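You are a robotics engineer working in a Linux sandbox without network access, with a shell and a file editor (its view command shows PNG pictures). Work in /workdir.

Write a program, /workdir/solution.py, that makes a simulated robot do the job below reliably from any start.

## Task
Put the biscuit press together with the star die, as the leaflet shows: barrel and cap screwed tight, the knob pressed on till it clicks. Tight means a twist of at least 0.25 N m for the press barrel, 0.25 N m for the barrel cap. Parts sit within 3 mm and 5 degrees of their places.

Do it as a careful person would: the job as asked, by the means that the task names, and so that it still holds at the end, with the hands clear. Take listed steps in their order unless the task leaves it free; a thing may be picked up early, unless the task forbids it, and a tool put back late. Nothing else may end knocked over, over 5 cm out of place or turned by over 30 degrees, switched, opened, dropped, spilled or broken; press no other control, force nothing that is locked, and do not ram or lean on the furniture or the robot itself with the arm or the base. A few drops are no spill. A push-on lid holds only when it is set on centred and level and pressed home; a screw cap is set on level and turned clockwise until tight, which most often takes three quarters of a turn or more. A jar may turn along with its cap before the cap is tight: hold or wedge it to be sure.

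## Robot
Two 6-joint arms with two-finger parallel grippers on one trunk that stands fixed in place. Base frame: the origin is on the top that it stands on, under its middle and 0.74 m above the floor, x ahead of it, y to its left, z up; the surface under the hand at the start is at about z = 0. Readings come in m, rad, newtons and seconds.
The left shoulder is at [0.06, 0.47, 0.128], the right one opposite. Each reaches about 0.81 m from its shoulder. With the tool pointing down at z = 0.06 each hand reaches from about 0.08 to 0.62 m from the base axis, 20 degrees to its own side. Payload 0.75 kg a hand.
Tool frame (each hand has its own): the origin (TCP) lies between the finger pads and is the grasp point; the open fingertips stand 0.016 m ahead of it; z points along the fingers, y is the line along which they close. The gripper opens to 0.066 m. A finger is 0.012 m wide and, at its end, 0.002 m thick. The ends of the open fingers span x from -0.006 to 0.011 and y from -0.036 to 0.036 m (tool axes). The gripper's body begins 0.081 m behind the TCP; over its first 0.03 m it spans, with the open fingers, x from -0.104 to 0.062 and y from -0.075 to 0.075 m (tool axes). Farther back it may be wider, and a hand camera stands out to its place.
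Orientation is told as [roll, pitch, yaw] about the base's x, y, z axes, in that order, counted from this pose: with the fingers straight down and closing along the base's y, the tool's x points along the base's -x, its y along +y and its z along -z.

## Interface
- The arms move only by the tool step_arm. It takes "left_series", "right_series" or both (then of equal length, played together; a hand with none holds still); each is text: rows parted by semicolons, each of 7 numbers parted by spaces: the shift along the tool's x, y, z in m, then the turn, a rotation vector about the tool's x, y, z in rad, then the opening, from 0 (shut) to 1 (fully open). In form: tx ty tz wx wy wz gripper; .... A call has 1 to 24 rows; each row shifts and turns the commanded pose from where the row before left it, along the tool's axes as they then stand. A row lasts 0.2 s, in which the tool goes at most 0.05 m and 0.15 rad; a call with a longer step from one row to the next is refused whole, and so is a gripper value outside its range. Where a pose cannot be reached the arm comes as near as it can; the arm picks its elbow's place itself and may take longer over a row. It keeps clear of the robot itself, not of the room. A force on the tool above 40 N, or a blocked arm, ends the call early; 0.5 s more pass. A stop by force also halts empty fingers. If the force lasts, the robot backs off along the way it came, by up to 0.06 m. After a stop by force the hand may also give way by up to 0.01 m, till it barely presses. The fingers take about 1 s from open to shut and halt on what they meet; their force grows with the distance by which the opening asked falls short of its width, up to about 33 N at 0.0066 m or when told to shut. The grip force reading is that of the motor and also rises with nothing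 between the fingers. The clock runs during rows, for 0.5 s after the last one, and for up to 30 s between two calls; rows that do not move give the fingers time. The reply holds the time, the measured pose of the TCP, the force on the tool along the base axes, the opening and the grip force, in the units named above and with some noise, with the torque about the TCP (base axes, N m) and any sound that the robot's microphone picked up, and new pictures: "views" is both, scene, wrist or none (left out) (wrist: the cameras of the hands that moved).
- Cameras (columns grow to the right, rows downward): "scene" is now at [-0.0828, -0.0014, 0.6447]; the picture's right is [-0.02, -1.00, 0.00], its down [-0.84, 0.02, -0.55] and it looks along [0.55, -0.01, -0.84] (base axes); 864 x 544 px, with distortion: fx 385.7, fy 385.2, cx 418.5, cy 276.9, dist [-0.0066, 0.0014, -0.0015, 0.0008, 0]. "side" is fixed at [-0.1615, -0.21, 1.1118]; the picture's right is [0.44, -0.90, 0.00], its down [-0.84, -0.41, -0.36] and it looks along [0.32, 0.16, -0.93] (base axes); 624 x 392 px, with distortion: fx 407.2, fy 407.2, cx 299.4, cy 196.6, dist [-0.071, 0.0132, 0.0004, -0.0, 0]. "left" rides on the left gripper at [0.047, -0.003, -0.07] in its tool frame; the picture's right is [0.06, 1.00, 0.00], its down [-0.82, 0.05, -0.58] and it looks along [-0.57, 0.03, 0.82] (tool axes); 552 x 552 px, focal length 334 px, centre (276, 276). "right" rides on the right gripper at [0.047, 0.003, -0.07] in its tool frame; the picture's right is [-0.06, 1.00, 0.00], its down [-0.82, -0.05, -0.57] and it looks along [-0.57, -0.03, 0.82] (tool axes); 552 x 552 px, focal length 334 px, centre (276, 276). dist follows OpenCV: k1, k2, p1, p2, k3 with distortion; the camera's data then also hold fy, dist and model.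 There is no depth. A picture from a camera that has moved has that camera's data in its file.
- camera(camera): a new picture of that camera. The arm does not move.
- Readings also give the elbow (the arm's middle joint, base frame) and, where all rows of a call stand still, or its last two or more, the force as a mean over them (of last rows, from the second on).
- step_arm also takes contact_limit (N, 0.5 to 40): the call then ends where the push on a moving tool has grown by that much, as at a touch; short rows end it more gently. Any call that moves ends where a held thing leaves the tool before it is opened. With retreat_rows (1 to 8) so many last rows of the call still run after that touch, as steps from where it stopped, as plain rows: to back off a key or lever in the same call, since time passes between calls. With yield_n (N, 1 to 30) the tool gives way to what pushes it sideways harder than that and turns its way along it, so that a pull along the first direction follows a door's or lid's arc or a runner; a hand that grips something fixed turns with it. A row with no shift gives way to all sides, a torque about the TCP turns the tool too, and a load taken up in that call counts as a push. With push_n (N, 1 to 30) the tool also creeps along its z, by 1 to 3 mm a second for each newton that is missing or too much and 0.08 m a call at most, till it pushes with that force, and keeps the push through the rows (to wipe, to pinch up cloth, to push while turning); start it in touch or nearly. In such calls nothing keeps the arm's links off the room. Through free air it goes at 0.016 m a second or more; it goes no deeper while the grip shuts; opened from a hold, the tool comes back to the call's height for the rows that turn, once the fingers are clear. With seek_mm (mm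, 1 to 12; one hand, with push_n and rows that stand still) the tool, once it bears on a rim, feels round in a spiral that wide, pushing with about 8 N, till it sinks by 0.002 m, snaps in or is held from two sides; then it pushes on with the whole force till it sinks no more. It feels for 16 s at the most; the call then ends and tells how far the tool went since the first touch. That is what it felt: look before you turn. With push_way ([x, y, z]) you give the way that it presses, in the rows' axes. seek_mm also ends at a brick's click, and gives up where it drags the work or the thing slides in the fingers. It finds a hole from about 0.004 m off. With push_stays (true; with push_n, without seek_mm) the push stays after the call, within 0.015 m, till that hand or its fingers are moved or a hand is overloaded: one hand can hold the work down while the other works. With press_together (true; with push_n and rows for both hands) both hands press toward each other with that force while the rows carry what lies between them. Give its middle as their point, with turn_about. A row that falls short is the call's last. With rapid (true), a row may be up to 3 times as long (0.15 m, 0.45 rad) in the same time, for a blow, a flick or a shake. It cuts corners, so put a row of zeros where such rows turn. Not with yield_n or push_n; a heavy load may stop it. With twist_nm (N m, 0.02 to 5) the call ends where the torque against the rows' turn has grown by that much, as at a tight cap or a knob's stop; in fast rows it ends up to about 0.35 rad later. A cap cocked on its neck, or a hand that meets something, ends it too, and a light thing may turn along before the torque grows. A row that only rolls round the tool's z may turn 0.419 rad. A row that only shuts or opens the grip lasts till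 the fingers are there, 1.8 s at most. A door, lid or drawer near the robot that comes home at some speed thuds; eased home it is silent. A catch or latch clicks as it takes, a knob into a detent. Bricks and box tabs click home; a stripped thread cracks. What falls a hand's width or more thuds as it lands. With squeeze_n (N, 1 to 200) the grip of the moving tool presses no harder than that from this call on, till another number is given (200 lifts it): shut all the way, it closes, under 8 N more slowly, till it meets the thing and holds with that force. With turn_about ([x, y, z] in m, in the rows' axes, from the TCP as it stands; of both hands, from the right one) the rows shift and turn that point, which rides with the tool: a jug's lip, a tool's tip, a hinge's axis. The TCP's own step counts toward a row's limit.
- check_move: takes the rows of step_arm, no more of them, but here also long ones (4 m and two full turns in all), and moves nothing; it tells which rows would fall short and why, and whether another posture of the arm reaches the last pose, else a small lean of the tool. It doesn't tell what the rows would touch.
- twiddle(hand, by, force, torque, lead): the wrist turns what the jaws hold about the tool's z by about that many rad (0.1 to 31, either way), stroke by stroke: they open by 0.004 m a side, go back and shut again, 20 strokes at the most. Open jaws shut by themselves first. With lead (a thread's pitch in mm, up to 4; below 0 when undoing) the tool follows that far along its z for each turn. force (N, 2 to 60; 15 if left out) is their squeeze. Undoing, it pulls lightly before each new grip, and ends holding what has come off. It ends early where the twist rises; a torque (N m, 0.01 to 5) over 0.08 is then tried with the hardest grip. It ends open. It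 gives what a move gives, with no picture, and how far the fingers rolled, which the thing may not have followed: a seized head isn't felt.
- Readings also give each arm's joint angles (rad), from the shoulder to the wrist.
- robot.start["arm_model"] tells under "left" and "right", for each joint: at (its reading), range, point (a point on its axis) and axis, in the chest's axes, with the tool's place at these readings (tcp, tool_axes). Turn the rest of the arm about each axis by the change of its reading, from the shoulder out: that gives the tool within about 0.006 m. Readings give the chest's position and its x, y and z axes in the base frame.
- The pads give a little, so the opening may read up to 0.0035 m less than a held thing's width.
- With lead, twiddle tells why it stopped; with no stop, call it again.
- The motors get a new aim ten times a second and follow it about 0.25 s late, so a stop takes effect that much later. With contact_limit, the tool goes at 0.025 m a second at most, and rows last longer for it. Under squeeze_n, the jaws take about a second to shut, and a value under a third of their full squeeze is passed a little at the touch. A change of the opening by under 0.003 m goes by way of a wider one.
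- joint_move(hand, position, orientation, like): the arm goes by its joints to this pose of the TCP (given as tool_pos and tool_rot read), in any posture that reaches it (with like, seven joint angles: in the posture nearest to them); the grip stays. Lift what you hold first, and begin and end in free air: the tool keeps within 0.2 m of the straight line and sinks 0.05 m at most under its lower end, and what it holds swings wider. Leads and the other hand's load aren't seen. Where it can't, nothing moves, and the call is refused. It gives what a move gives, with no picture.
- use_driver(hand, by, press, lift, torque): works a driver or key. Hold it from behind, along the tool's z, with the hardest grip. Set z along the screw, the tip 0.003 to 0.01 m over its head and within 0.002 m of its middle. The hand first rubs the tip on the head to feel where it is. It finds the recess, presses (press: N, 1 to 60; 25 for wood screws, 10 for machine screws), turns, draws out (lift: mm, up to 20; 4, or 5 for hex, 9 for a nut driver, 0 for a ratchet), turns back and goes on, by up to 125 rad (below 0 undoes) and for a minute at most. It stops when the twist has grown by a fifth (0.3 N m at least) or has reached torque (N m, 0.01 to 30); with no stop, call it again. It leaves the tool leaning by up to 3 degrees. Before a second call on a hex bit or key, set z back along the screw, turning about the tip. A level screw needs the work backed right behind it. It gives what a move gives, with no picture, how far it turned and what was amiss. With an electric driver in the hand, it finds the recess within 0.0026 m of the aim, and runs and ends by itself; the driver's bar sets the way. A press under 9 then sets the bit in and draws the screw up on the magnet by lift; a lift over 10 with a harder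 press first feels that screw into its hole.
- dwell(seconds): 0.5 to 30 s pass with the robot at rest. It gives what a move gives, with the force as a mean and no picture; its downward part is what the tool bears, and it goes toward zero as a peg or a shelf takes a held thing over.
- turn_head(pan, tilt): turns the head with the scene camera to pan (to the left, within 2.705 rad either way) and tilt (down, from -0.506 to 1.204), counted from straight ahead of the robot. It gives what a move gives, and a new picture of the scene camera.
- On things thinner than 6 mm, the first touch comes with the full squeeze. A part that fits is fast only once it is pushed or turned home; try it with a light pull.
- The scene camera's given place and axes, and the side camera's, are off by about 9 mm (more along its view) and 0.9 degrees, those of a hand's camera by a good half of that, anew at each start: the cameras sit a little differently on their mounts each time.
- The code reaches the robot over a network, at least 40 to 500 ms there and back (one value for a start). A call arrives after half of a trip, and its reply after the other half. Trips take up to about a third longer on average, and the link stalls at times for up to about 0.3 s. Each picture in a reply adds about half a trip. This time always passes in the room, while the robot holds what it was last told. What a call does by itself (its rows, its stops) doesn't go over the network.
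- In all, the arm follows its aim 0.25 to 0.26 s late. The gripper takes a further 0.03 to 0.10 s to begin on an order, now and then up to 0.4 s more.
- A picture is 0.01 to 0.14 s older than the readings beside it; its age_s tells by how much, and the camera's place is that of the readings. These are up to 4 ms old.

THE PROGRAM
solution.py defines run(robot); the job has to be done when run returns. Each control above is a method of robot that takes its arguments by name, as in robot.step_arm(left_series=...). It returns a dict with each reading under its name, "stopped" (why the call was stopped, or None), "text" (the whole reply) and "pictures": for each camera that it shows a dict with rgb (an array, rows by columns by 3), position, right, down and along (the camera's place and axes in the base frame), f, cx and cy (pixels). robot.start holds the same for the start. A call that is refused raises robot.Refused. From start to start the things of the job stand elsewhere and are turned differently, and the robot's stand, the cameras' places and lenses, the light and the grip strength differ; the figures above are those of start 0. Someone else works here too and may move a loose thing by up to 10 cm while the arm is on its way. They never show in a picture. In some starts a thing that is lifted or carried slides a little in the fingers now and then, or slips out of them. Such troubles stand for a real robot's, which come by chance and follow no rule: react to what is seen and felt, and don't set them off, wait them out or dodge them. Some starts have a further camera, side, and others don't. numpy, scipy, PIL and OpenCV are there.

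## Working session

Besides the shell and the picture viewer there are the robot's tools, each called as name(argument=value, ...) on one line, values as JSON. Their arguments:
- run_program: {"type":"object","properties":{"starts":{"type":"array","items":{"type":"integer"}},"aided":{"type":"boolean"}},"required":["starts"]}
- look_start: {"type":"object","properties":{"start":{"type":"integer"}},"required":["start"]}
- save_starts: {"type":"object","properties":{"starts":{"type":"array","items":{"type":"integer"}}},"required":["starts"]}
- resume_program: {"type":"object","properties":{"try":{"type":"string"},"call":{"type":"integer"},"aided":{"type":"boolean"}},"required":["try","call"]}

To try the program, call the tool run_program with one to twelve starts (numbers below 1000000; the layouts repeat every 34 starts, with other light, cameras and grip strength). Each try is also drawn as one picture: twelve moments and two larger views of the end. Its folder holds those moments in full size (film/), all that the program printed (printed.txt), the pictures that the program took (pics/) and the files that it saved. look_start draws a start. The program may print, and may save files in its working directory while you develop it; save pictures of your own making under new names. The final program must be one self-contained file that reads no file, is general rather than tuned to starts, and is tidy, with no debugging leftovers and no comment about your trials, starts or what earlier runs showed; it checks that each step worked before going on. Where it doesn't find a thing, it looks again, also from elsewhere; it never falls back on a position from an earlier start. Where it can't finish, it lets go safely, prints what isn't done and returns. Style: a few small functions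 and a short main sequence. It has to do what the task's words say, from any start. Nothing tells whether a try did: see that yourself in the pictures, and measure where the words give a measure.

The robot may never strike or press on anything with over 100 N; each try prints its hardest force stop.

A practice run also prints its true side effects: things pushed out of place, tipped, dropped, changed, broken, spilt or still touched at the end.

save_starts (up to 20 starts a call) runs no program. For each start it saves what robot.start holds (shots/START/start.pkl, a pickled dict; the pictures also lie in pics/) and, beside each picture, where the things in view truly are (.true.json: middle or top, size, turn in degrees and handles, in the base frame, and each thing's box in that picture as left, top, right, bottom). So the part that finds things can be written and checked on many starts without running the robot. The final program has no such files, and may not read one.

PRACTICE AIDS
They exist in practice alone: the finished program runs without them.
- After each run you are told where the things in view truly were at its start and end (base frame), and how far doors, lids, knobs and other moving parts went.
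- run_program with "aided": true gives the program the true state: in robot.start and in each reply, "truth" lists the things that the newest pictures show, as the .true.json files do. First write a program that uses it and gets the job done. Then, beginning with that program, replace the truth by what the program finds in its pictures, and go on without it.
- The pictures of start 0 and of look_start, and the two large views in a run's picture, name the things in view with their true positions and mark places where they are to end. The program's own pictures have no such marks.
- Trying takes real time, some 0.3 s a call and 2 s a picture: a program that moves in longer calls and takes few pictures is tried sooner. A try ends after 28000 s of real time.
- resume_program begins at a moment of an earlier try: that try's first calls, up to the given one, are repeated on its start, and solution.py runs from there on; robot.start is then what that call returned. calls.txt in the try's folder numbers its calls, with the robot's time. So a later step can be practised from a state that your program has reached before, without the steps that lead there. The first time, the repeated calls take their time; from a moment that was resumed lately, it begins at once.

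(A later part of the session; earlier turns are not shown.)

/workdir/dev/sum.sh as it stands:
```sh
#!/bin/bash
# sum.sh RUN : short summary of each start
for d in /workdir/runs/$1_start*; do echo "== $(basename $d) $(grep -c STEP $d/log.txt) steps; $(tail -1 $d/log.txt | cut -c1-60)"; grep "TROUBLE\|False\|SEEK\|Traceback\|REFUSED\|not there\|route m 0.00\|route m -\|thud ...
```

```bash
cd /workdir && dev/sum.sh 042 190 22; grep -h ERR runs/042_start*/log.txt | sort -k4,4 -s | cut -c10-150
```

```text
== 042_start47 10 steps; 1087 1361 END cpu 134
 628  782 !!!! TROUBLE the fingers did not close on the cap ['attempt', 'mount', 'put_on', 'fetch', 'take_hold', 'clasp']
 633  787    not there: cap 1
 683  842    not there: cap 11
 753  932     SEEK moved [-7.3 -1.4 -2.9] F [ 6.9 -8.3 14.4]
 984 1245 !!!! TROUBLE the fingers met something on their way to the sleeve ['mount', 'put_on', 'stand_up', 'move', 'fetch', 'take_hold']
1009 1273 !!!! TROUBLE the fingers met something on their way to the sleeve ['mount', 'put_on', 'stand_up', 'move', 'fetch', 'take_hold']
1033 1301 !!!! TROUBLE the fingers met something on their way to the sleeve ['mount', 'put_on', 'stand_up', 'move', 'fetch', 'take_hold']
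1057 1327 !!!! TROUBLE the fingers met something on their way to the sleeve ['mount', 'put_on', 'stand_up', 'move', 'fetch', 'take_hold']
1082 1355 !!!! TROUBLE the fingers met something on their way to the sleeve ['mount', 'put_on', 'stand_up', 'move', 'fetch', 'take_hold']
== 042_start48 11 steps; 1444 1683 END cpu 196
 117  149 !!!! TROUBLE the ring is not where it was expected ['attempt', 'place_ring', 'move', 'fetch', 'take_hold', 'sight']
 120  154    not there: ring 1
 169  204    not there: ring 11
 345  405     SEEK moved [ 4.6 -2.6 -2.6] F [-1.9  7.2  8.8]
 357  417 !!!! TROUBLE the barrel is not where it was expected ['mount', 'confirm', 'sits', 'sight']
 360  421    not there: barrel 1
 413  476    not there: barrel 11
 467  561     SEEK moved [-0.2 -5.  -6.6] F [-7.  10.2  6.9]
 482  578    not there: cap 1
 535  632    not there: cap 11
 798  964     SEEK moved [ -0.1  -0.4 -14.8] F [0.2 2.4 2.8]
1293 1528 !!!! TROUBLE the knob is not seen in the hand ['attempt', 'mount', 'put_on', 'enter', 'poise', 'measure_load']
1301 1537 !!!! TROUBLE the knob is not seen in the hand ['get_ready', 'free_hands', 'put_aside', 'set_down', 'poise', 'measure_load']
1323 1558    not there: knob 1
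1376 1613    not there: knob 11
== 042_start50 11 steps; 1172 1382 END cpu 181
1070 1236 !!!! TROUBLE the knob is not where it was expected ['attempt', 'mount', 'put_on', 'fetch', 'take_hold', 'sight']
1073 1239    not there: knob 1
1125 1294    not there: knob 11
1134 1323 !!!! TROUBLE the knob is not where it was expected ['put_on', 'stand_up', 'move', 'fetch', 'take_hold', 'sight']
1146 1340 !!!! TROUBLE the knob is not where it was expected ['put_on', 'stand_up', 'move', 'fetch', 'take_hold', 'sight']
1158 1359 !!!! TROUBLE the knob is not where it was expected ['put_on', 'stand_up', 'move', 'fetch', 'take_hold', 'sight']
1170 1378 !!!! TROUBLE the knob is not where it was expected ['put_on', 'stand_up', 'move', 'fetch', 'take_hold', 'sight']
== 042_start53 11 steps; 1157 1458 END cpu 136
 455  618 !!!! TROUBLE the barrel is not where it was expected ['attempt', 'mount', 'put_on', 'enter', 'sight']
 961 1238 !!!! TROUBLE the fingers did not close on the sleeve ['attempt', 'mount', 'put_on', 'fetch', 'take_hold', 'clasp']
 966 1243    not there: sleeve 1
1014 1298    not there: sleeve 11
== 042_start57 11 steps; 1017 1603 END cpu 144
== 042_start59 11 steps; 1013 1266 END cpu 122
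 288  360     SEEK moved [-3.8  4.  -6.3] F [-1.1 -2.6 11.9]
== 042_start62 11 steps; 1137 1591 END cpu 164
 107  165 !!!! TROUBLE there is no room to handle the ring ['move', 'fetch', 'plan_grasp', '__init__']
 736 1027    not there: cap 1
== 042_start66 11 steps; 1084 1350 END cpu 127
 266  318   ** REFUSED joint_move it found no way there; nothing moved {'hand': 'right', 'position': [0.2956750039096424, -0.11268472254424722, 0.20256507436722546], 'orientation': [-0.24498
 266  318 !!!! TROUBLE the right arm refused a move: it found no way there; nothing moved ['put_on', 'enter', 'inspect', 'travel', 'swing', 'call']
 292  373     SEEK moved [-6.8 -2.9 -3.3] F [ 0.   1.7 11. ]
 305  388 !!!! TROUBLE the ring is not where it was expected ['mount', 'confirm', 'sits', 'sight']
     ERR barrel [ 0.2 -0.2 -0.2] tool [0.1 0.2 0.2] abs [-0.5 -0.1  0.5] [-0.6  0.1  0.7]
     ERR barrel [ 2.6  3.7 -0.2] tool [-4.  -0.5 -2.1] abs [ 0.5  3.3 -0.5] [-2.1 -0.4 -0.3]
     ERR barrel [-0.7  1.   0.4] tool [-0.2  1.1 -0.6] abs [-2.7  0.4  0.3] [-2.1 -0.6 -0.1]
     ERR barrel [ 0.  -0.7 -0.4] tool [ 0.2 -0.7  0.4] abs [ 1.3 -1.9 -0.2] [ 1.3 -1.1  0.2]
     ERR barrel [-0.7 -0.6  0. ] tool [ 0.8 -0.4  0. ] abs [ 2.3 -1.1  0.5] [ 3.  -0.5  0.5]
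     ERR barrel [ 0.  -0.1  0.6] tool [-0.   0.1 -0.6] abs [2.8 1.7 0.6] [ 2.8  1.8 -0. ]
     ERR barrel [ 0.1 -0.   0.4] tool [ 0.2 -0.1 -0.4] abs [ 5.8 -0.9 -0.6] [ 5.7 -0.9 -1. ]
     ERR barrel [-0.7 -0.1  0.1] tool [-0.6  0.2 -0.1] abs [-0.6 -1.8 -0.1] [ 0.1 -1.7 -0.1]
     ERR barrel [-0.4 -2.4  0.4] tool [ 0.4  0.3 -2.4] abs [ 4.4  0.4 -1.5] [ 4.7  2.7 -1.9]
     ERR cap [-0.4  1.  -1.1] tool [-0.9  0.7  0.9] abs [-0.9  1.2 -0.2] [-0.5  0.2  1. ]
     ERR cap [-0.  -0.2 -1.3] tool [-0.1 -0.1  1.3] abs [-1.3 -0.9 -0.1] [-1.2 -0.7  1.2]
     ERR cap [-0.2 -0.5 -0.1] tool [ 0.4 -0.2  0.3] abs [ 1.  -1.5  0.1] [ 1.2 -1.   0.2]
     ERR cap [-0.2  0.1 -1.2] tool [-0.3  0.1  1.1] abs [ 2.1 -0.6  0. ] [ 2.2 -0.7  1.2]
     ERR cap [ 0.4  0.1 -1.1] tool [-0.8 -0.3  0.8] abs [2.4 2.4 0.1] [2.  2.3 1.1]
     ERR cap [-0.5  0.2 -0.6] tool [0.  0.5 0.6] abs [ 5.  -0.9 -1.1] [ 5.6 -1.1 -0.5]
     ERR cap [0.3 0.2 0.6] tool [ 0.4 -0.  -0.6] abs [-0.5 -1.6  0.6] [-0.8 -1.8  0. ]
     ERR cap [-0.9 -0.4 -0.4] tool [ 0.7 -0.6  0.4] abs [3.4 0.4 0.6] [4.2 0.8 1. ]
     ERR die [-0.8  0.1 -0.6] tool [-0.1  0.8  0.6] abs [-0.7  0.1  0. ] [ 0.2 -0.   0.6]
     ERR die [-0.2  0.4 -1. ] tool [-0.4 -0.1  1. ] abs [-1.9  0.1 -0.4] [-1.7 -0.3  0.7]
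     ERR die [-0.1  0.3 -1.5] tool [0.1 0.3 1.5] abs [ 2.1 -0.6 -1. ] [ 2.2 -0.9  0.6]
     ERR die [ 0.3 -0.3 -0.9] tool [-0.1 -0.4  0.9] abs [ 3.5 -0.6 -0.4] [ 3.2 -0.2  0.5]
     ERR die [ 0.3  0.8 -0.5] tool [-0.5  0.7  0.5] abs [ 1.9  3.3 -0.4] [1.6 2.5 0.1]
     ERR die [-0.  -0.3 -1.5] tool [-0.1 -0.3  1.5] abs [ 6.2  1.1 -1.3] [6.2 1.4 0.1]
     ERR die [ 0.6 -0.3 -0.9] tool [ 0.3 -0.6  0.9] abs [ 0.  -2.1 -1.3] [-0.6 -1.9 -0.4]
     ERR die [-0.8  1.  -1. ] tool [0.4 1.2 1. ] abs [ 2.9  1.7 -1.2] [ 3.6  0.8 -0.2]
     ERR grip [-0.5  0.7 -0.7] tool [-0.8  0.5  0.7] abs [-0.7  0.6 -1. ] [-0.3 -0.1 -0.3]
     ERR grip [-1.1  1.1 -1. ] tool [-0.9  1.1  1.2] abs [-1.8  0.8 -0.5] [-0.7 -0.4  0.5]
     ERR grip [ 0.1  0.5 -0.4] tool [-0.5 -0.1  0.4] abs [ 1.  -1.4 -0.2] [ 0.9 -1.9  0.1]
     ERR grip [ 0.2  0.9 -0.6] tool [-0.9 -0.2  0.6] abs [ 2.2 -0.5 -0.6] [ 2.  -1.4  0. ]
     ERR grip [ 0.3 -0.2  0.3] tool [ 0.1 -0.3 -0.3] abs [2.3 3.1 0.2] [ 2.   3.2 -0.1]
     ERR grip [-0.3  0.8  0.3] tool [-0.8  0.4 -0.3] abs [ 5.7  1.7 -0.1] [ 6.1  0.8 -0.5]
     ERR grip [ 0.  -0.5 -0.2] tool [ 0.5 -0.1  0.3] abs [-0.6 -2.4 -0.8] [-0.6 -1.9 -0.5]
     ERR grip [ 0.2  0.6 -0.1] tool [-0.6 -0.2  0.1] abs [ 3.8  1.2 -0.4] [ 3.6  0.6 -0.3]
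     ERR knob [ 0.5  1.9 -0.4] tool [ 1.6  1.1 -0. ] abs [-2.2  1.9  0.7] [-2.8  0.   1.1]
     ERR knob [ 0.9  0.9 -0.7] tool [0.8 1.1 0.4] abs [-2.1  0.6  0.4] [-2.9 -0.3  1.1]
     ERR knob [-0.2  1.  -0.3] tool [ 1.1 -0.2 -0. ] abs [1.8 0.6 1.1] [ 2.  -0.4  1.4]
     ERR knob [-0.1  0.  -0.7] tool [ 0.2 -0.1  0.6] abs [2.3 2.9 0.3] [2.4 2.9 1. ]
     ERR knob [-0.6  1.   0. ] tool [ 1.  -0.6 -0.3] abs [ 5.7 -0.3 -0.3] [ 6.2 -1.4 -0.4]
     ERR knob [-1.4 -0.7  0.4] tool [ 1.5 -0.4 -0.4] abs [-1.8 -2.7  0.4] [-0.4 -2.   0.1]
     ERR knob [ 0.1 -0.2  0.9] tool [ 0.1  0.2 -0.9] abs [4.3 1.  2. ] [4.2 1.2 1.1]
     ERR plunger [0.1 0.5 0.9] tool [-0.7  0.1 -0.8] abs [-0.4  0.2  0.9] [-0.6 -0.3 -0.1]
     ERR plunger [-2.5 -0.4  0.9] tool [ 1.2  2.4 -0.3] abs [-4.  -0.   1.1] [-1.5  0.4  0.2]
     ERR plunger [ 0.3 -0.8  0.3] tool [-0.9  0.2 -0.1] abs [ 1.  -2.6  0.7] [ 0.8 -1.7  0.3]
     ERR plunger [ 1.2 -0.2  0.1] tool [-0.3  1.2 -0. ] abs [ 2.9 -1.5  0. ] [ 1.8 -1.2 -0.1]
     ERR plunger [ 0.9 -0.2  1.9] tool [ 0.9 -0.7 -1.7] abs [2.7 1.9 1.4] [ 1.8  2.1 -0.4]
     ERR plunger [-0.6 -0.2 -0.9] tool [ 0.1 -0.7  0.9] abs [ 5.3 -1.6 -1.3] [ 5.9 -1.4 -0.5]
     ERR plunger [-0.  -0.7  1.1] tool [ 0.4 -0.1 -1.2] abs [-0.8 -2.2  0.3] [-0.7 -1.5 -0.8]
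     ERR plunger [ 0.6 -1.   0.4] tool [-1.1  0.5 -0.2] abs [3.7 0.  0.4] [ 3.1  1.  -0. ]
     ERR sleeve [ 0.4 -0.2 -0.3] tool [-0.4  0.3  0.2] abs [-0.2 -1.1  0.9] [-0.6 -0.9  1.2]
     ERR sleeve [ 1.   0.7 -0.4] tool [-0.9  0.8  0.4] abs [ 2.1 -0.5 -0.2] [ 1.1 -1.2  0.2]
     ERR sleeve [-0.6 -0.1 -2. ] tool [-0.6  0.1  2. ] abs [ 1.7 -1.8 -0.7] [ 2.3 -1.7  1.3]
     ERR sleeve [-0.2  0.1 -1.1] tool [-0.1 -0.   1.1] abs [1.6 2.9 0.1] [1.8 2.8 1.2]
     ERR sleeve [-0.2  0.1 -0.2] tool [-0.1  0.2  0.2] abs [ 6.5  1.1 -0.7] [ 6.7  1.  -0.5]
     ERR sleeve [-1.2 -0.3 -1.1] tool [ 0.3 -1.1  1.2] abs [-1.4 -2.4 -1.1] [-0.2 -2.  -0. ]
     ERR sleeve [ 0.2  1.  -2.1] tool [-0.   0.9  2.1] abs [ 3.9  1.9 -1.1] [3.6 0.8 1. ]
```

```bash
cd /workdir && grep -n "sleeve" runs/042_start47/log.txt | head -5; awk '$1>=955 && $1<=1035' runs/042_start47/log.txt | cut -c1-200; ls runs/042_start47 | grep -i "o09[6-9]\|o10"
```

```text
13: 108  116    search sleeve [ 225.5 -429.7    8.9] tilt [ 1.  57.3]
230: 959 1216 STEP 8 put the sleeve on cpu 117
232: 965 1224   grasp sleeve right tilt 45 q [-0.5 -0.   2.7  0.8  1.   0.5]
233: 965 1224   grasp sleeve right tilt 45 q [-0.5 -0.   2.7  0.8  1.   0.5]
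234: 973 1233     sight sleeve [ 225.6 -405.     8.3] tilt [ -0.4 -57.3] moved [-0.2  0.7  0. ] share 0.73 
 959 1216     sight cap [221.4  -4.8 110.9] tilt [ 0.4 -0.2] moved [-2.2  1.5 -2. ] share 0.69 0.69 0.78
 959 1216     sight cap [221.4  -4.7 110.2] tilt [-0.1 -0.3] moved [-0.1  0.1 -0.3] share 0.77 
 959 1216    SITS cap True
 959 1216 STEP 8 put the sleeve on cpu 117
 960 1219 checkpoint call 960
 965 1224   grasp sleeve right tilt 45 q [-0.5 -0.   2.7  0.8  1.   0.5]
 965 1224   grasp sleeve right tilt 45 q [-0.5 -0.   2.7  0.8  1.   0.5]
 973 1233     sight sleeve [ 225.6 -405.     8.3] tilt [ -0.4 -57.3] moved [-0.2  0.7  0. ] share 0.73 
 981 1242   ** step_arm ["right hand out of reach, approached as far as the arm can: row 1 (row 1: the arm would meet the robot's body; short by 0.007 m and 0.0 rad)"]
 982 1243   ** step_arm ["right hand out of reach, approached as far as the arm can: row 1 (row 1: the arm would meet the robot's body; short by 0.007 m and 0.0 rad)"]
 983 1244   ** step_arm ["right hand out of reach, approached as far as the arm can: row 1 (row 1: the arm would meet the robot's body; short by 0.008 m and 0.0 rad)"]
 984 1245   ** step_arm ["right hand out of reach, approached as far as the arm can: row 1 (row 1: the arm would meet the robot's body; short by 0.007 m and 0.0 rad)"]
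 984 1245     creep right left 29.7 miss [ -0.8  -0.3 -29.7] calls 6 F [-1.1 -0.6  3.6] q [-0.5 -0.1  2.7  0.7  1.2  0.6]
 984 1245 !!!! TROUBLE the fingers met something on their way to the sleeve ['mount', 'put_on', 'stand_up', 'move', 'fetch', 'take_hold']
 985 1246     ease 3.6 -> -1.3 dz 0.1
 990 1251   grasp sleeve right tilt 45 q [-0.5 -0.   2.7  0.8  1.1  0.5]
 990 1251   grasp sleeve right tilt 45 q [-0.5 -0.   2.7  0.8  1.1  0.5]
 998 1261     sight sleeve [ 225.5 -405.     8.8] tilt [ -0.2 -57.3] moved [-0.1 -0.   0.4] share 0.70 0.70 0.67
1006 1271   ** step_arm ["right hand out of reach, approached as far as the arm can: row 1 (row 1: the arm would meet the robot's body; short by 0.008 m and 0.0 rad)"]
1007 1271   ** step_arm ["right hand out of reach, approached as far as the arm can: row 1 (row 1: the arm would meet the robot's body; short by 0.008 m and 0.0 rad)"]
1008 1272   ** step_arm ["right hand out of reach, approached as far as the arm can: row 1 (row 1: the arm would meet the robot's body; short by 0.008 m and 0.0 rad)"]
1009 1273   ** step_arm ["right hand out of reach, approached as far as the arm can: row 1 (row 1: the arm would meet the robot's body; short by 0.007 m and 0.0 rad)"]
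1009 1273     creep right left 29.6 miss [  0.   -1.1 -29.6] calls 6 F [ 0.2 -0.8  4.3] q [-0.5 -0.1  2.7  0.7  1.2  0.6]
1009 1273 !!!! TROUBLE the fingers met something on their way to the sleeve ['mount', 'put_on', 'stand_up', 'move', 'fetch', 'take_hold']
1010 1274     ease 4.3 -> 1.5 dz -0.1
1015 1279   grasp sleeve right tilt 45 q [-0.5 -0.   2.7  0.8  1.1  0.5]
1015 1279   grasp sleeve right tilt 45 q [-0.5 -0.   2.7  0.8  1.1  0.5]
1023 1290     sight sleeve [ 225.4 -405.2    9. ] tilt [ -0.2 -57.3] moved [-0.  -0.2  0.1] share 0.68 0.68 0.69
1030 1298   ** step_arm ["right hand out of reach, approached as far as the arm can: row 1 (row 1: the arm would meet the robot's body; short by 0.003 m and 0.0 rad)"]
1031 1299   ** step_arm ["right hand out of reach, approached as far as the arm can: row 1 (row 1: the arm would meet the robot's body; short by 0.007 m and 0.0 rad)"]
1032 1300   ** step_arm ["right hand out of reach, approached as far as the arm can: row 1 (row 1: the arm would meet the robot's body; short by 0.008 m and 0.0 rad)"]
1033 1301   ** step_arm ["right hand out of reach, approached as far as the arm can: row 1 (row 1: the arm would meet the robot's body; short by 0.008 m and 0.0 rad)"]
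1033 1301     creep right left 29.4 miss [  0.3  -0.  -29.4] calls 5 F [-0.2 -0.3  3.4] q [-0.5 -0.1  2.7  0.7  1.2  0.6]
1033 1301 !!!! TROUBLE the fingers met something on their way to the sleeve ['mount', 'put_on', 'stand_up', 'move', 'fetch', 'take_hold']
1034 1302     ease 3.4 -> 1.5 dz 0.0
o0973_sleeve_sigh.jpg
o0998_sleeve_sigh.jpg
o1023_sleeve_sigh.jpg
o1047_sleeve_sigh.jpg
o1071_sleeve_sigh.jpg
```

```bash
cd /workdir && awk '$1>=985' runs/042_start50/log.txt | cut -c1-200; ls runs/042_start50 | grep -i "o10\|o11"
```

```text
 [ 293.1  214.8   51.9]]
 990 1148     creep right left 1.2 miss [-0.   0.  -1.2] calls 10 F [ 0.8  6.6 11.6] q [1.4 0.4 1.3 0.1 1.5 1.5]
 991 1149     ease 11.6 -> -0.6 dz 0.5
 992 1150     grip right w 32.9 gf 0.1 moved [-0.3 -0.   0.1] F [-0.8 -5.5 -0.6]
1000 1158     sight cap [146.2  -3.5 109.8] tilt [-0.3 -0.3] moved [ 0.3 -0.1 -0. ] share 0.86 
1000 1158     sight sleeve [145.6  -5.  125.8] tilt [0.1 0.2] moved [-0.6 -1.5  0. ] share 0.88 
1000 1158    SITS sleeve True
1000 1158 STEP 9 press the knob on cpu 119
1001 1160 checkpoint call 1001
1006 1165   grasp knob left tilt -45 q [-0.9  0.3  2.1 -0.7  0.5  1.3]
1006 1165   grasp knob left tilt -45 q [-0.9  0.3  2.1 -0.7  0.5  1.3]
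1014 1177     sight knob [286.8  74.4  11.1] tilt [-4.4 55.4] moved [-0.6 -0.4  0.5] share 0.53 0.53 0.58
1030 1193     creep left left -0.6 miss [-0.3 -0.5  0.6] calls 11 F [ 0.6 -0.2  3.5] q [-0.9  0.3  2.1 -0.7  0.5  1.3]
1031 1194     grip left w 32.2 gf 22.3 moved [-0.4 -0.7 -0.4] F [-3.1  2.1  5.2]
1034 1197     measure knob [282.9  76.   32.1] tilt [-3.5 54.5] moved [ 0.  -3.9 -9.1] share 0.69 0.49 0.69
1041 1206     measure knob [270.  180.3  31.8] tilt [ 0.5 -0.1] moved [-0.2 -0.1 -0.1] share 0.79 
1051 1214     creep left left -1.4 miss [-0.1  0.3  1.4] calls 10 F [ 1.9 -0.7  3.3] q [-0.6  0.4  1.9 -0.6  1.4 -0.7]
1052 1215     ease 3.3 -> 1.8 dz -0.1
1053 1216     grip left w 46.2 gf 0.0 moved [-0.1 -0.  -0.2] F [-1.9  1.3  1.5]
1060 1222     sight knob [275.4 178.9  -2.6] tilt [ 0.1 -0.1] moved [ 5.5 -0.9 -7.6] share 0.63 0.50 0.63
1062 1225   grasp knob left tilt 0 q [-0.9  0.2  2.   0.   0.9 -0.1]
1070 1236     sight knob [281.5 181.2  -2.5] tilt [ 0.  -0.2] moved [6.  2.3 0.1] share 0.11 0.11 0.21
1070 1236 !!!! TROUBLE the knob is not where it was expected ['attempt', 'mount', 'put_on', 'fetch', 'take_hold', 'sight']
1073 1239    not there: knob 1
1125 1294    not there: knob 11
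1125 1294    search knob [333.3 228.5  17.6] tilt [-53.7 -13.3]
1125 1294   grasp knob left tilt 30 q [-1.2  0.2  2.3  1.1  0.9  0.9]
1125 1294   grasp knob left tilt 30 q [-1.2  0.2  2.3  1.1  0.9  0.9]
1134 1323     sight knob [338.3 231.1  17.2] tilt [-53.7 -13.4] moved [ 5.   2.5 -0.3] share 0.38 0.38 0.42
1134 1323 !!!! TROUBLE the knob is not where it was expected ['put_on', 'stand_up', 'move', 'fetch', 'take_hold', 'sight']
1137 1327   grasp knob left tilt 30 q [-1.2  0.2  2.3  1.1  0.9  0.9]
1137 1327   grasp knob left tilt 30 q [-1.2  0.2  2.3  1.1  0.9  0.9]
1146 1340     sight knob [339.3 231.5  17.1] tilt [-53.7 -13.3] moved [ 6.   3.  -0.4] share 0.40 0.40 0.41
1146 1340 !!!! TROUBLE the knob is not where it was expected ['put_on', 'stand_up', 'move', 'fetch', 'take_hold', 'sight']
1149 1345   grasp knob left tilt 30 q [-1.2  0.2  2.3  1.1  0.9  0.9]
1149 1345   grasp knob left tilt 30 q [-1.2  0.2  2.3  1.1  0.9  0.9]
1158 1359     sight knob [339.2 231.5  17.1] tilt [-53.7 -13.3] moved [ 5.8  3.  -0.4] share 0.35 0.35 0.39
1158 1359 !!!! TROUBLE the knob is not where it was expected ['put_on', 'stand_up', 'move', 'fetch', 'take_hold', 'sight']
1161 1364   grasp knob left tilt 30 q [-1.2  0.2  2.3  1.1  0.9  0.9]
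1161 1364   grasp knob left tilt 30 q [-1.2  0.2  2.3  1.1  0.9  0.9]
1170 1378     sight knob [335.6 230.5  17.4] tilt [-53.5 -14. ] moved [ 2.4  1.8 -0.2] share 0.38 0.38 0.41
1170 1378 !!!! TROUBLE the knob is not where it was expected ['put_on', 'stand_up', 'move', 'fetch', 'take_hold', 'sight']
1172 1382 END cpu 181
o1000_cap_sigh.jpg
o1000_sleeve_sigh.jpg
o1014_knob_sigh.jpg
o1034_knob_meas.jpg
o1041_knob_meas.jpg
o1060_knob_sigh.jpg
o1070_knob_sigh.jpg
o1134_knob_sigh.jpg
o1146_knob_sigh.jpg
o1158_knob_sigh.jpg
o1170_knob_sigh.jpg
```

```bash
cd /workdir && cat mont.py; R=runs/042_start50; python3 mont.py v/a.png 1 0.8 $R/o1014_knob_sigh.jpg $R/o1060_knob_sigh.jpg $R/o1134_knob_sigh.jpg;  python3 mont.py v/b.png 2 1 $R/o1034_knob_meas.jpg $R/o1041_knob_meas.jpg; grep "search knob" $R/log.txt
```

```text
import sys,cv2,numpy as np
# mont.py out cols scale files...
out,cols,sc=sys.argv[1],int(sys.argv[2]),float(sys.argv[3])
ims=[]
for f in sys.argv[4:]:
    im=cv2.imread(f); im=cv2.resize(im,None,fx=sc,fy=sc,interpolation=cv2.INTER_AREA if sc<1 else cv2.INTER_CUBIC)
    cv2.putText(im,f.split('/')[-1][:-4],(4,14),0,0.45,(255,0,255),1); ims.append(im)
H=max(i.shape[0] for i in ims);W=max(i.shape[1] for i in ims)
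rows=(len(ims)+cols-1)//cols
M=np.zeros((rows*H,cols*W,3),np.uint8)
for k,i in enumerate(ims): M[k//cols*H:k//cols*H+i.shape[0],k%cols*W:k%cols*W+i.shape[1]]=i
cv2.imwrite(out,M)
 107  107    search knob [287.4  74.8  10.7] tilt [-4.3 55.4]
1125 1294    search knob [333.3 228.5  17.6] tilt [-53.7 -13.3]
```

View /workdir/v/a.png

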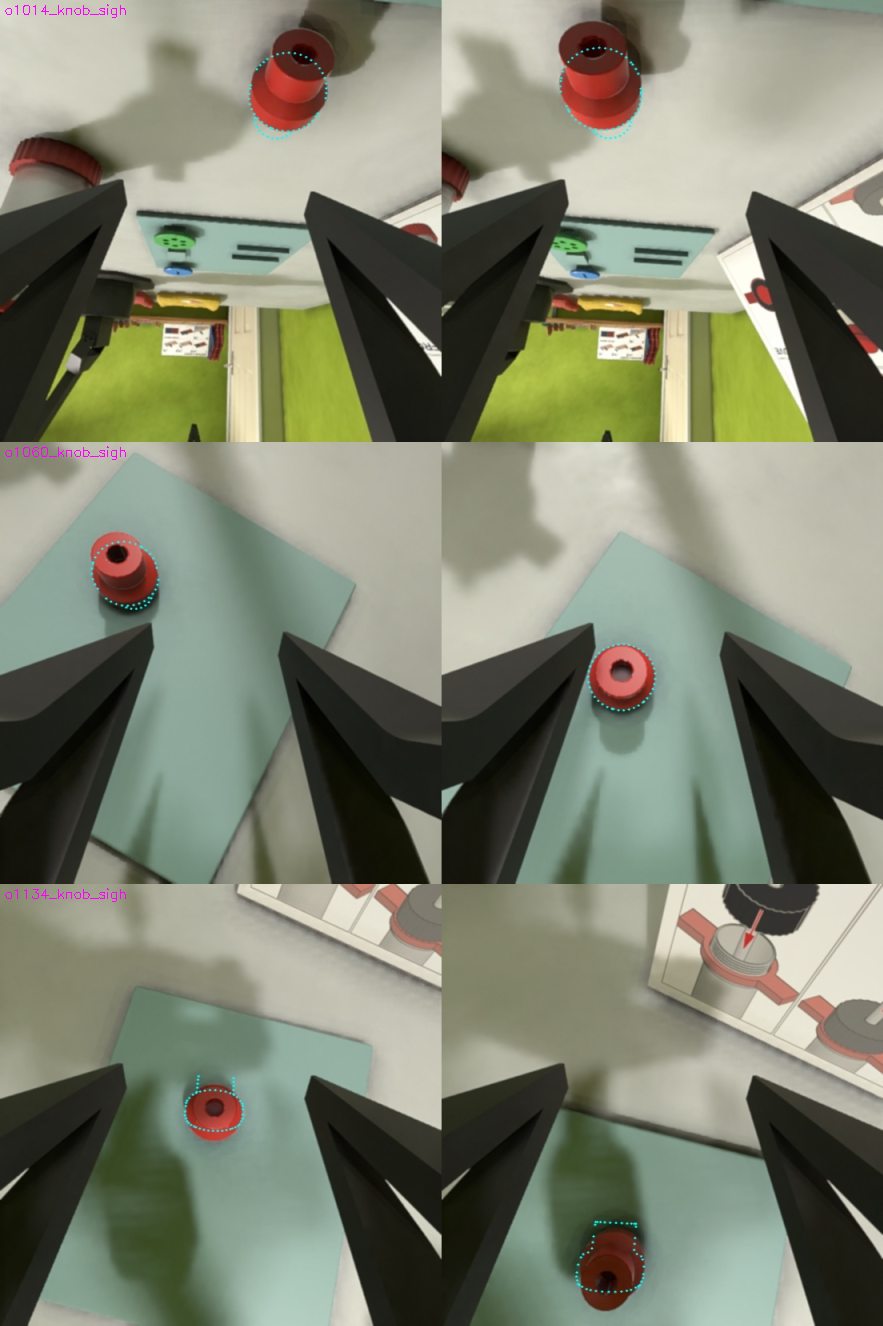

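View /workdir/v/b.png

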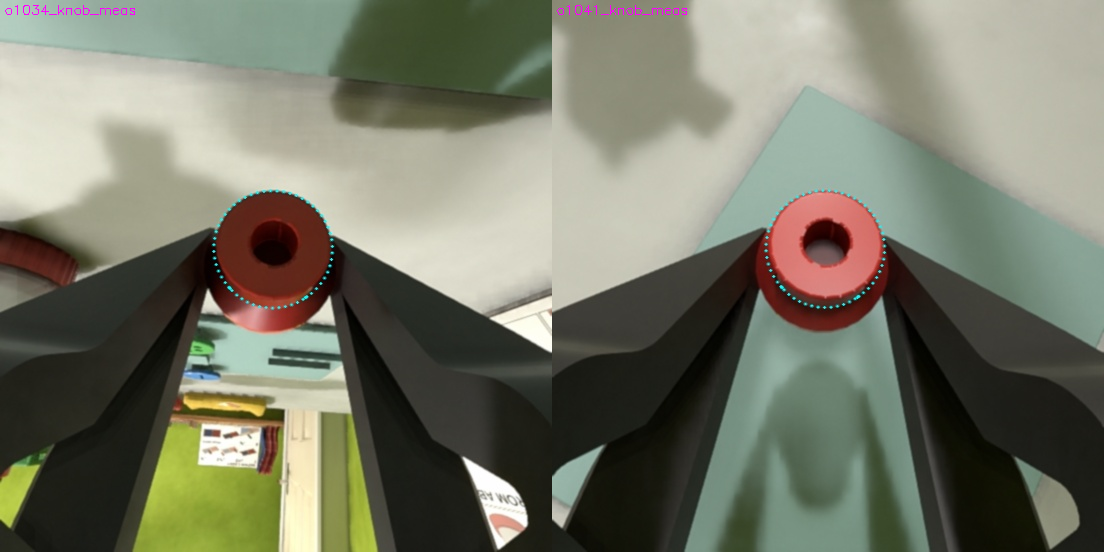

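```bash
cd /workdir && awk '$1>=1225 && $1<=1400' runs/042_start48/log.txt | cut -c1-200; echo; awk '$1>=105 && $1<=360' runs/042_start48/log.txt | cut -c1-170
```

```text
1226 1458     sight cap [248.4  -6.3 109.9] tilt [-0.1 -0. ] moved [ 0.   0.4 -0.3] share 0.80 
1226 1458     sight sleeve [248.   -7.7 126.6] tilt [0.1 0.2] moved [-0.4 -1.4  0.6] share 0.85 
1226 1458    SITS sleeve True
1226 1458 STEP 9 press the knob on cpu 174
1227 1459 checkpoint call 1227
1231 1463   grasp knob left tilt 15 q [-1.3  0.2  2.1 -0.3  0.9  2. ]
1240 1475     sight knob [ 92.  144.1   0.2] tilt [0.8 1.5] moved [ 0.  -0.3  0.5] share 0.88 
1257 1490     creep left left -1.0 miss [0.2 0.5 1. ] calls 12 F [ 0.5 -1.7  4.8] q [-1.3  0.2  2.1 -0.3  0.9  2. ]
1258 1492     grip left w 32.1 gf 30.3 moved [ 0.   0.2 -0.4] F [0.  0.6 8.6]
1261 1494     measure knob [ 90.6 151.5  39.4] tilt [ 1.5 -0.4] moved [0.7 0.1 0.1] share 0.81 
1266 1501     measure knob [276.5  25.1 194.9] tilt [ 0.3 -0.9] moved [-0.1  0.3 -0. ] share 0.79 
1269 1503     measure knob [248.3 -34.7 194.5] tilt [ 0.2 -0.7] moved [ 0.  -0.1 -0.1] share 0.82 
1269 1503     sight plunger [246.9  -7.    9.6] tilt [0.2 0. ] moved [-1.4 -0.6 -0.1] share 0.80 
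1275 1510     measure knob [247.7  -5.9 181.2] tilt [ 0.2 -0.8] moved [-0.8  1.3 -0.9] share 0.42 0.42 0.51
1280 1514     creep left left 7.7 miss [-0.8  1.5 -7.7] calls 5 F [ 4.  -8.5 16. ] q [-1.2  0.4  1.2  0.   1.3  0.1]
1280 1514     ERR knob [ 0.5  1.9 -0.4] tool [ 1.6  1.1 -0. ] abs [-2.2  1.9  0.7] [-2.8  0.   1.1]
1284 1518     measure knob [218.6 -35.4 194.7] tilt [ 0.  -0.4] moved [-0.  -0.3  0.1] share 0.43 0.43 0.50
1287 1521     measure knob [277.1 -36.1 194.8] tilt [0.3 0. ] moved [-0.2  0.1  0. ] share 0.45 0.45 0.51
1287 1521     sight plunger [246.9  -7.5   9.6] tilt [0.3 0. ] moved [ 0.1 -0.5  0.1] share 0.75 
1293 1528     measure knob [247.6 -11.  183.9] tilt [-0.3  1.2] moved [ 0.4 -2.3  1.4] share 0.40 0.40 0.53
1293 1528 !!!! TROUBLE the knob is not seen in the hand ['attempt', 'mount', 'put_on', 'enter', 'poise', 'measure_load']
1301 1537     measure knob [ 86.7 190.9  26.5] tilt [0.7 0. ] moved [-2.8  0.2  2.7] share 0.38 0.38 0.50
1301 1537 !!!! TROUBLE the knob is not seen in the hand ['get_ready', 'free_hands', 'put_aside', 'set_down', 'poise', 'measure_load']
1307 1543     measure knob [ 86.4 191.4  27.6] tilt [ 0.9 -0.3] moved [-2.9  0.2  2.6] share 0.40 0.40 0.52
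1316 1550     creep left left 2.8 miss [-0.3  0.3 -2.8] calls 9 F [ 2.4  0.5 15.6] q [-1.3  0.   2.3 -0.3  0.9  2. ]
1317 1551     ease 15.6 -> -0.9 dz 0.2
1318 1552     grip left w 44.7 gf 0.0 moved [-0.4  1.1  0.3] F [-0.1  0.9 -0.8]
1323 1558    not there: knob 1
1376 1613    not there: knob 11
1376 1613    search knob [ 88.5 195.8  -0.6] tilt [ 1.3 -0. ]
1376 1613   grasp knob left tilt 15 q [-1.3  0.   2.3 -0.3  0.9  2.1]
1385 1627     sight knob [ 89.5 195.9  -0.2] tilt [1.3 0.1] moved [0.9 0.2 0.4] share 0.81 

 107  106 calibrated [15.3 12.2  5. ] [[ 237.4 -185.5    3.8]
 107  106    search die [ 177.3 -185.4   16.8] tilt [-0.5  0.6]
 107  106    search flower die [ 176.9 -110.6   16.2] tilt [-0.5  0.3]
 107  106    search ribbon die [ 177.6 -260.4   16.6] tilt [-0.8 -0.8]
 107  106    search grip [ 287.2 -160.1   16.4] tilt [ 0.1 -0.2]
 107  106    search cap [141.1  35.4  -0.3] tilt [ 0.  -0.3]
 107  106    search barrel [293.3 301.7  23.7] tilt [ 3.1 57.2]
 107  106    search plunger [ 72.  250.7   1.5] tilt [0.5 0.2]
 107  106    search ring [238.3  33.3  -0.5] tilt [0.  0.4]
 107  106    search knob [ 92.1 144.4  -0.3] tilt [0.6 1.2]
 107  106    search sleeve [ 373.9 -271.6    9.6] tilt [-57.2  -2.9]
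 107  106 STEP 0 stand the ring cpu 50
 108  137 checkpoint call 108
 109  137   grasp ring left tilt 0 q [-1.2  0.5  1.5  0.   1.1 -1.1]
 117  149     sight ring [229.8  25.7  -0.3] tilt [0.1 0.6] moved [-8.5 -7.6  0.1] share 0.10 0.10 0.17
 117  149 !!!! TROUBLE the ring is not where it was expected ['attempt', 'place_ring', 'move', 'fetch', 'take_hold', 'sight']
 120  154    not there: ring 1
 169  204    not there: ring 11
 169  204    search ring [308.  -30.7  -0.5] tilt [ 0.  -0.2]
 169  204   grasp ring right tilt 0 q [ 1.1  0.6  1.3  0.   1.2 -0.6]
 177  219     sight ring [307.  -30.2   0.7] tilt [-0.2  0. ] moved [-1.   0.5  1.2] share 0.87 
 193  233     creep right left -0.1 miss [0.6 0.5 0.1] calls 11 F [0.3 0.2 2.6] q [ 1.1  0.6  1.3 -0.   1.2 -0.6]
 194  234     grip right w 55.4 gf 29.5 moved [-0.3 -0.2 -1.6] F [-4.  -4.5  4. ]
 197  237     measure ring [304.2 -34.1  28.8] tilt [1.3 2.3] moved [-1.5 -0.4  0.4] share 0.79 
 203  244     measure ring [259.    0.7  24.2] tilt [0.1 0.2] moved [-0. -0.  0.] share 0.79 
 211  250     creep right left 2.8 miss [-0.2  0.7 -2.8] calls 8 F [-1.2 -2.4  7.7] q [ 1.2  0.7  1.3 -0.   1.2 -0.2]
 212  251     ease 7.7 -> 1.4 dz 0.0
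 213  252     grip right w 66.1 gf 0.0 moved [-0.   0.1  0. ] F [-0.1  0.2  0.5]
 222  261     sight ring [260.3   0.2   0.7] tilt [ 0.1 -0.3] moved [ 0.1  0.9 -0.6] share 0.82 
 225  266 STEP 1 lay the star die in cpu 72
 226  267 checkpoint call 226
 227  267   grasp die right tilt 0 q [ 1.2  0.1  2.2 -0.   0.9 -0.4]
 235  278     sight die [ 176.8 -185.4   16.2] tilt [-0.9  0.3] moved [-0.6 -0.1 -0.6] share 0.86 
 252  293     creep right left -0.8 miss [-0.3 -0.2  0.8] calls 12 F [0.4 1.2 4.4] q [ 1.2  0.1  2.2 -0.   0.9 -0.4]
 253  295     grip right w 45.9 gf 29.8 moved [-0.1  0.5 -0.3] F [ 0.5 -0.7  7. ]
 256  297     measure die [ 174.5 -191.7   54.4] tilt [0.2 2. ] moved [-0.3 -0.2 -0.2] share 0.75 
 260  302     measure die [200.2  -3.3  51.9] tilt [-0.2  1.8] moved [-0.9  0.8 -0.5] share 0.79 
 263  305     measure die [258.   28.1  51.5] tilt [0.6 0.8] moved [ 0.7 -0.5  0.2] share 0.83 
 263  305     sight ring [260.3  -0.3   0.7] tilt [-0. -0.] moved [-0.  -0.5  0.7] share 0.81 
 269  312     measure die [261.1   0.1  38.4] tilt [0.1 0. ] moved [ 0.1  0.  -0. ] share 0.85 
 276  318     creep right left 0.2 miss [-0.6 -0.1 -0.2] calls 7 F [1.  0.6 3.5] q [ 1.2  0.6  1.2 -0.   1.2 -1. ]
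 276  318     ERR die [-0.2  0.4 -1. ] tool [-0.4 -0.1  1. ] abs [-1.9  0.1 -0.4] [-1.7 -0.3  0.7]
 277  319     ease 3.5 -> 1.6 dz -0.3
 278  320     grip right w 60.0 gf 0.0 moved [-0.6 -0.2 -0.8] F [-2.4 -5.   0. ]
 285  326     sight ring [260.4   0.3   0.4] tilt [-0.  -0.1] moved [ 0.1  0.6 -0.2] share 0.82 
 285  326     sight die [261.    0.4   3.4] tilt [ 1.3 -0. ] moved [ 0.7  0.1 -1. ] share 0.80 
 285  326    SITS die True
 285  326 STEP 2 set the barrel in cpu 80
 286  328 checkpoint call 286
 289  331   grasp barrel left tilt -30 q [ 0.4  0.3  2.4 -0.9  1.2  2.7]
 297  341     sight barrel [293.1 301.1  23.9] tilt [ 3.1 57.2] moved [-0.3 -0.5 -0.1] share 0.86 
 313  354     creep left left -0.8 miss [1.6 0.  0.8] calls 11 F [-5.4 -0.8  3.8] q [ 0.4  0.3  2.4 -0.9  1.2  2.7]
 314  356     grip left w 52.0 gf 30.0 moved [ 1.6  0.4 -0.3] F [-4.6 -3.   3.2]
 317  358     measure barrel [291.7 301.5  67.7] tilt [ 2.6 57.2] moved [ 0.1  0.3 -0.2] share 0.90 
 324  370     measure barrel [349.9  35.7  49.4] tilt [ 0.2 -1.3] moved [ 0.5  1.1 -1.2] share 0.61 0.61 0.61
 327  372     measure barrel [260.2  97.2  38.9] tilt [ 1.  -2.8] moved [ 0.1  0.3 -0.1] share 0.63 0.63 0.64
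 327  372     sight ring [259.9  -0.4  -0.3] tilt [ 0.  -0.1] moved [-0.5 -0.7 -0.7] share 0.94 
 334  380     measure barrel [259.4  -0.4  34.5] tilt [ 0.1 -0.3] moved [ 0.1 -0.  -0. ] share 0.74 
 344  388     creep left left 3.3 miss [ 0.6  3.  -3.3] calls 10 F [ 2.6 -3.9 11.7] q [-1.   0.4  1.5 -0.5  1.  -1.8]
 344  388     ERR barrel [ 2.6  3.7 -0.2] tool [-4.  -0.5 -2.1] abs [ 0.5  3.3 -0.5] [-2.1 -0.4 -0.3]
 345  405   ** step_arm ['the left tool went since the first touch: [0.0046, -0.0025, -0.0026]']
 345  405     SEEK moved [ 4.6 -2.6 -2.6] F [-1.9  7.2  8.8]
 347  407     ease 8.8 -> 2.3 dz -0.0
 348  408     grip left w 64.6 gf 0.1 moved [-1.6 -0.2 -3. ] F [-0.3  3.   1.3]
 357  417     sight ring [264.6  -3.1  -0.2] tilt [ 0.  -0.1] moved [ 4.7 -2.7  0. ] share 0.84 
 357  417     sight barrel [264.5  -3.2  14.5] tilt [0.1 0.3] moved [-0.   0.1 -0.2] share 0.42 0.42 0.36
 357  417 !!!! TROUBLE the barrel is not where it was expected ['mount', 'confirm', 'sits', 'sight']
 360  421    not there: barrel 1
```

```bash
cd /workdir && R=runs/042_start48; python3 mont.py v/a.png 3 0.75 $R/o1269_knob_meas.jpg $R/o1275_knob_meas.jpg $R/o1287_knob_meas.jpg $R/o1293_knob_meas.jpg $R/o0324_barrel_meas.jpg $R/o0334_barrel_meas.jpg;  python3 mont.py v/b.png 1 1 $R/o0357_barrel_sigh.jpg; awk '$1>=357 && $1<=560' runs/042_start48/log.txt | cut -c1-170
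```

```text
 357  417     sight ring [264.6  -3.1  -0.2] tilt [ 0.  -0.1] moved [ 4.7 -2.7  0. ] share 0.84 
 357  417     sight barrel [264.5  -3.2  14.5] tilt [0.1 0.3] moved [-0.   0.1 -0.2] share 0.42 0.42 0.36
 357  417 !!!! TROUBLE the barrel is not where it was expected ['mount', 'confirm', 'sits', 'sight']
 360  421    not there: barrel 1
 413  476    not there: barrel 11
 413  476    search barrel [185.4  18.7  23.7] tilt [25.  51.5]
 413  476   grasp barrel left tilt -30 q [-0.7  0.4  2.2 -1.4  1.   2.5]
 421  500     sight barrel [184.7  18.7  24.8] tilt [25.  51.5] moved [-0.6 -0.   1. ] share 0.90 
 438  516     creep left left -0.9 miss [-0.  -0.1  0.9] calls 11 F [ 0.1 -0.4  2.7] q [-0.7  0.4  2.2 -1.4  0.9  2.5]
 439  517     grip left w 52.5 gf 30.4 moved [-0.2  0.3 -0.3] F [-1.7 -0.5  3.9]
 442  520     measure barrel [181.5  21.4  58.6] tilt [24.9 51.6] moved [-0.2 -0.3 -0.4] share 0.90 
 447  528     measure barrel [321.9  90.3  47.6] tilt [ 0.5 -0.8] moved [-0.1 -0.2 -0.2] share 0.89 
 450  530     measure barrel [263.4  91.   38.8] tilt [ 1.5 -1.9] moved [ 0.  -0.   0.2] share 0.87 
 450  530     sight ring [264.9  -3.6  -0.1] tilt [ 0. -0.] moved [ 0.4 -0.6  0.1] share 0.96 
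 457  537     measure barrel [265.2  -3.2  36.3] tilt [ 0.  -0.5] moved [0.4 0.5 0.5] share 0.74 
 466  544     creep left left 3.6 miss [ 0.3  1.8 -3.6] calls 9 F [ 2.2 -2.1  8.7] q [-1.   0.4  1.5 -0.5  1.1 -1.8]
 466  544     ERR barrel [-0.7  1.   0.4] tool [-0.2  1.1 -0.6] abs [-2.7  0.4  0.3] [-2.1 -0.6 -0.1]
 467  561   ** step_arm ['the left tool went since the first touch: [-0.0002, -0.0048, -0.0068]']
 467  561     SEEK moved [-0.2 -5.  -6.6] F [-7.  10.2  6.9]
 469  563     ease 6.9 -> 1.0 dz -0.0
 470  564     grip left w 64.1 gf 0.1 moved [ 1.1  1.  -4.1] F [-4.2  6.5 -0.4]
 471  565     route m 0.015 2 ends -0 44 inspect
 478  572     sight ring [273.1  -7.7  -0.3] tilt [ 0. -0.] moved [ 8.2 -4.  -0.2] share 0.74 0.40 0.74
 478  572     sight barrel [274.   -7.6  14.7] tilt [-0.1 -0.1] moved [ 0.8  0.  -0. ] share 0.85 
 478  572    SITS barrel True
 478  572 STEP 3 screw the barrel tight cpu 114
 479  575 checkpoint call 479
 482  578    not there: cap 1
 535  632    not there: cap 11
 535  632    search cap [137.1  37.4   0.4] tilt [-0.5 -0. ]
 535  632   worker right [-30. -40.  80.] [ 0.1 -1.  -0.2]
 544  647     sight barrel [274.9  -8.3  15.5] tilt [-0.1 -0.2] moved [ 0.9 -0.8  0.8] share 0.73 
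```

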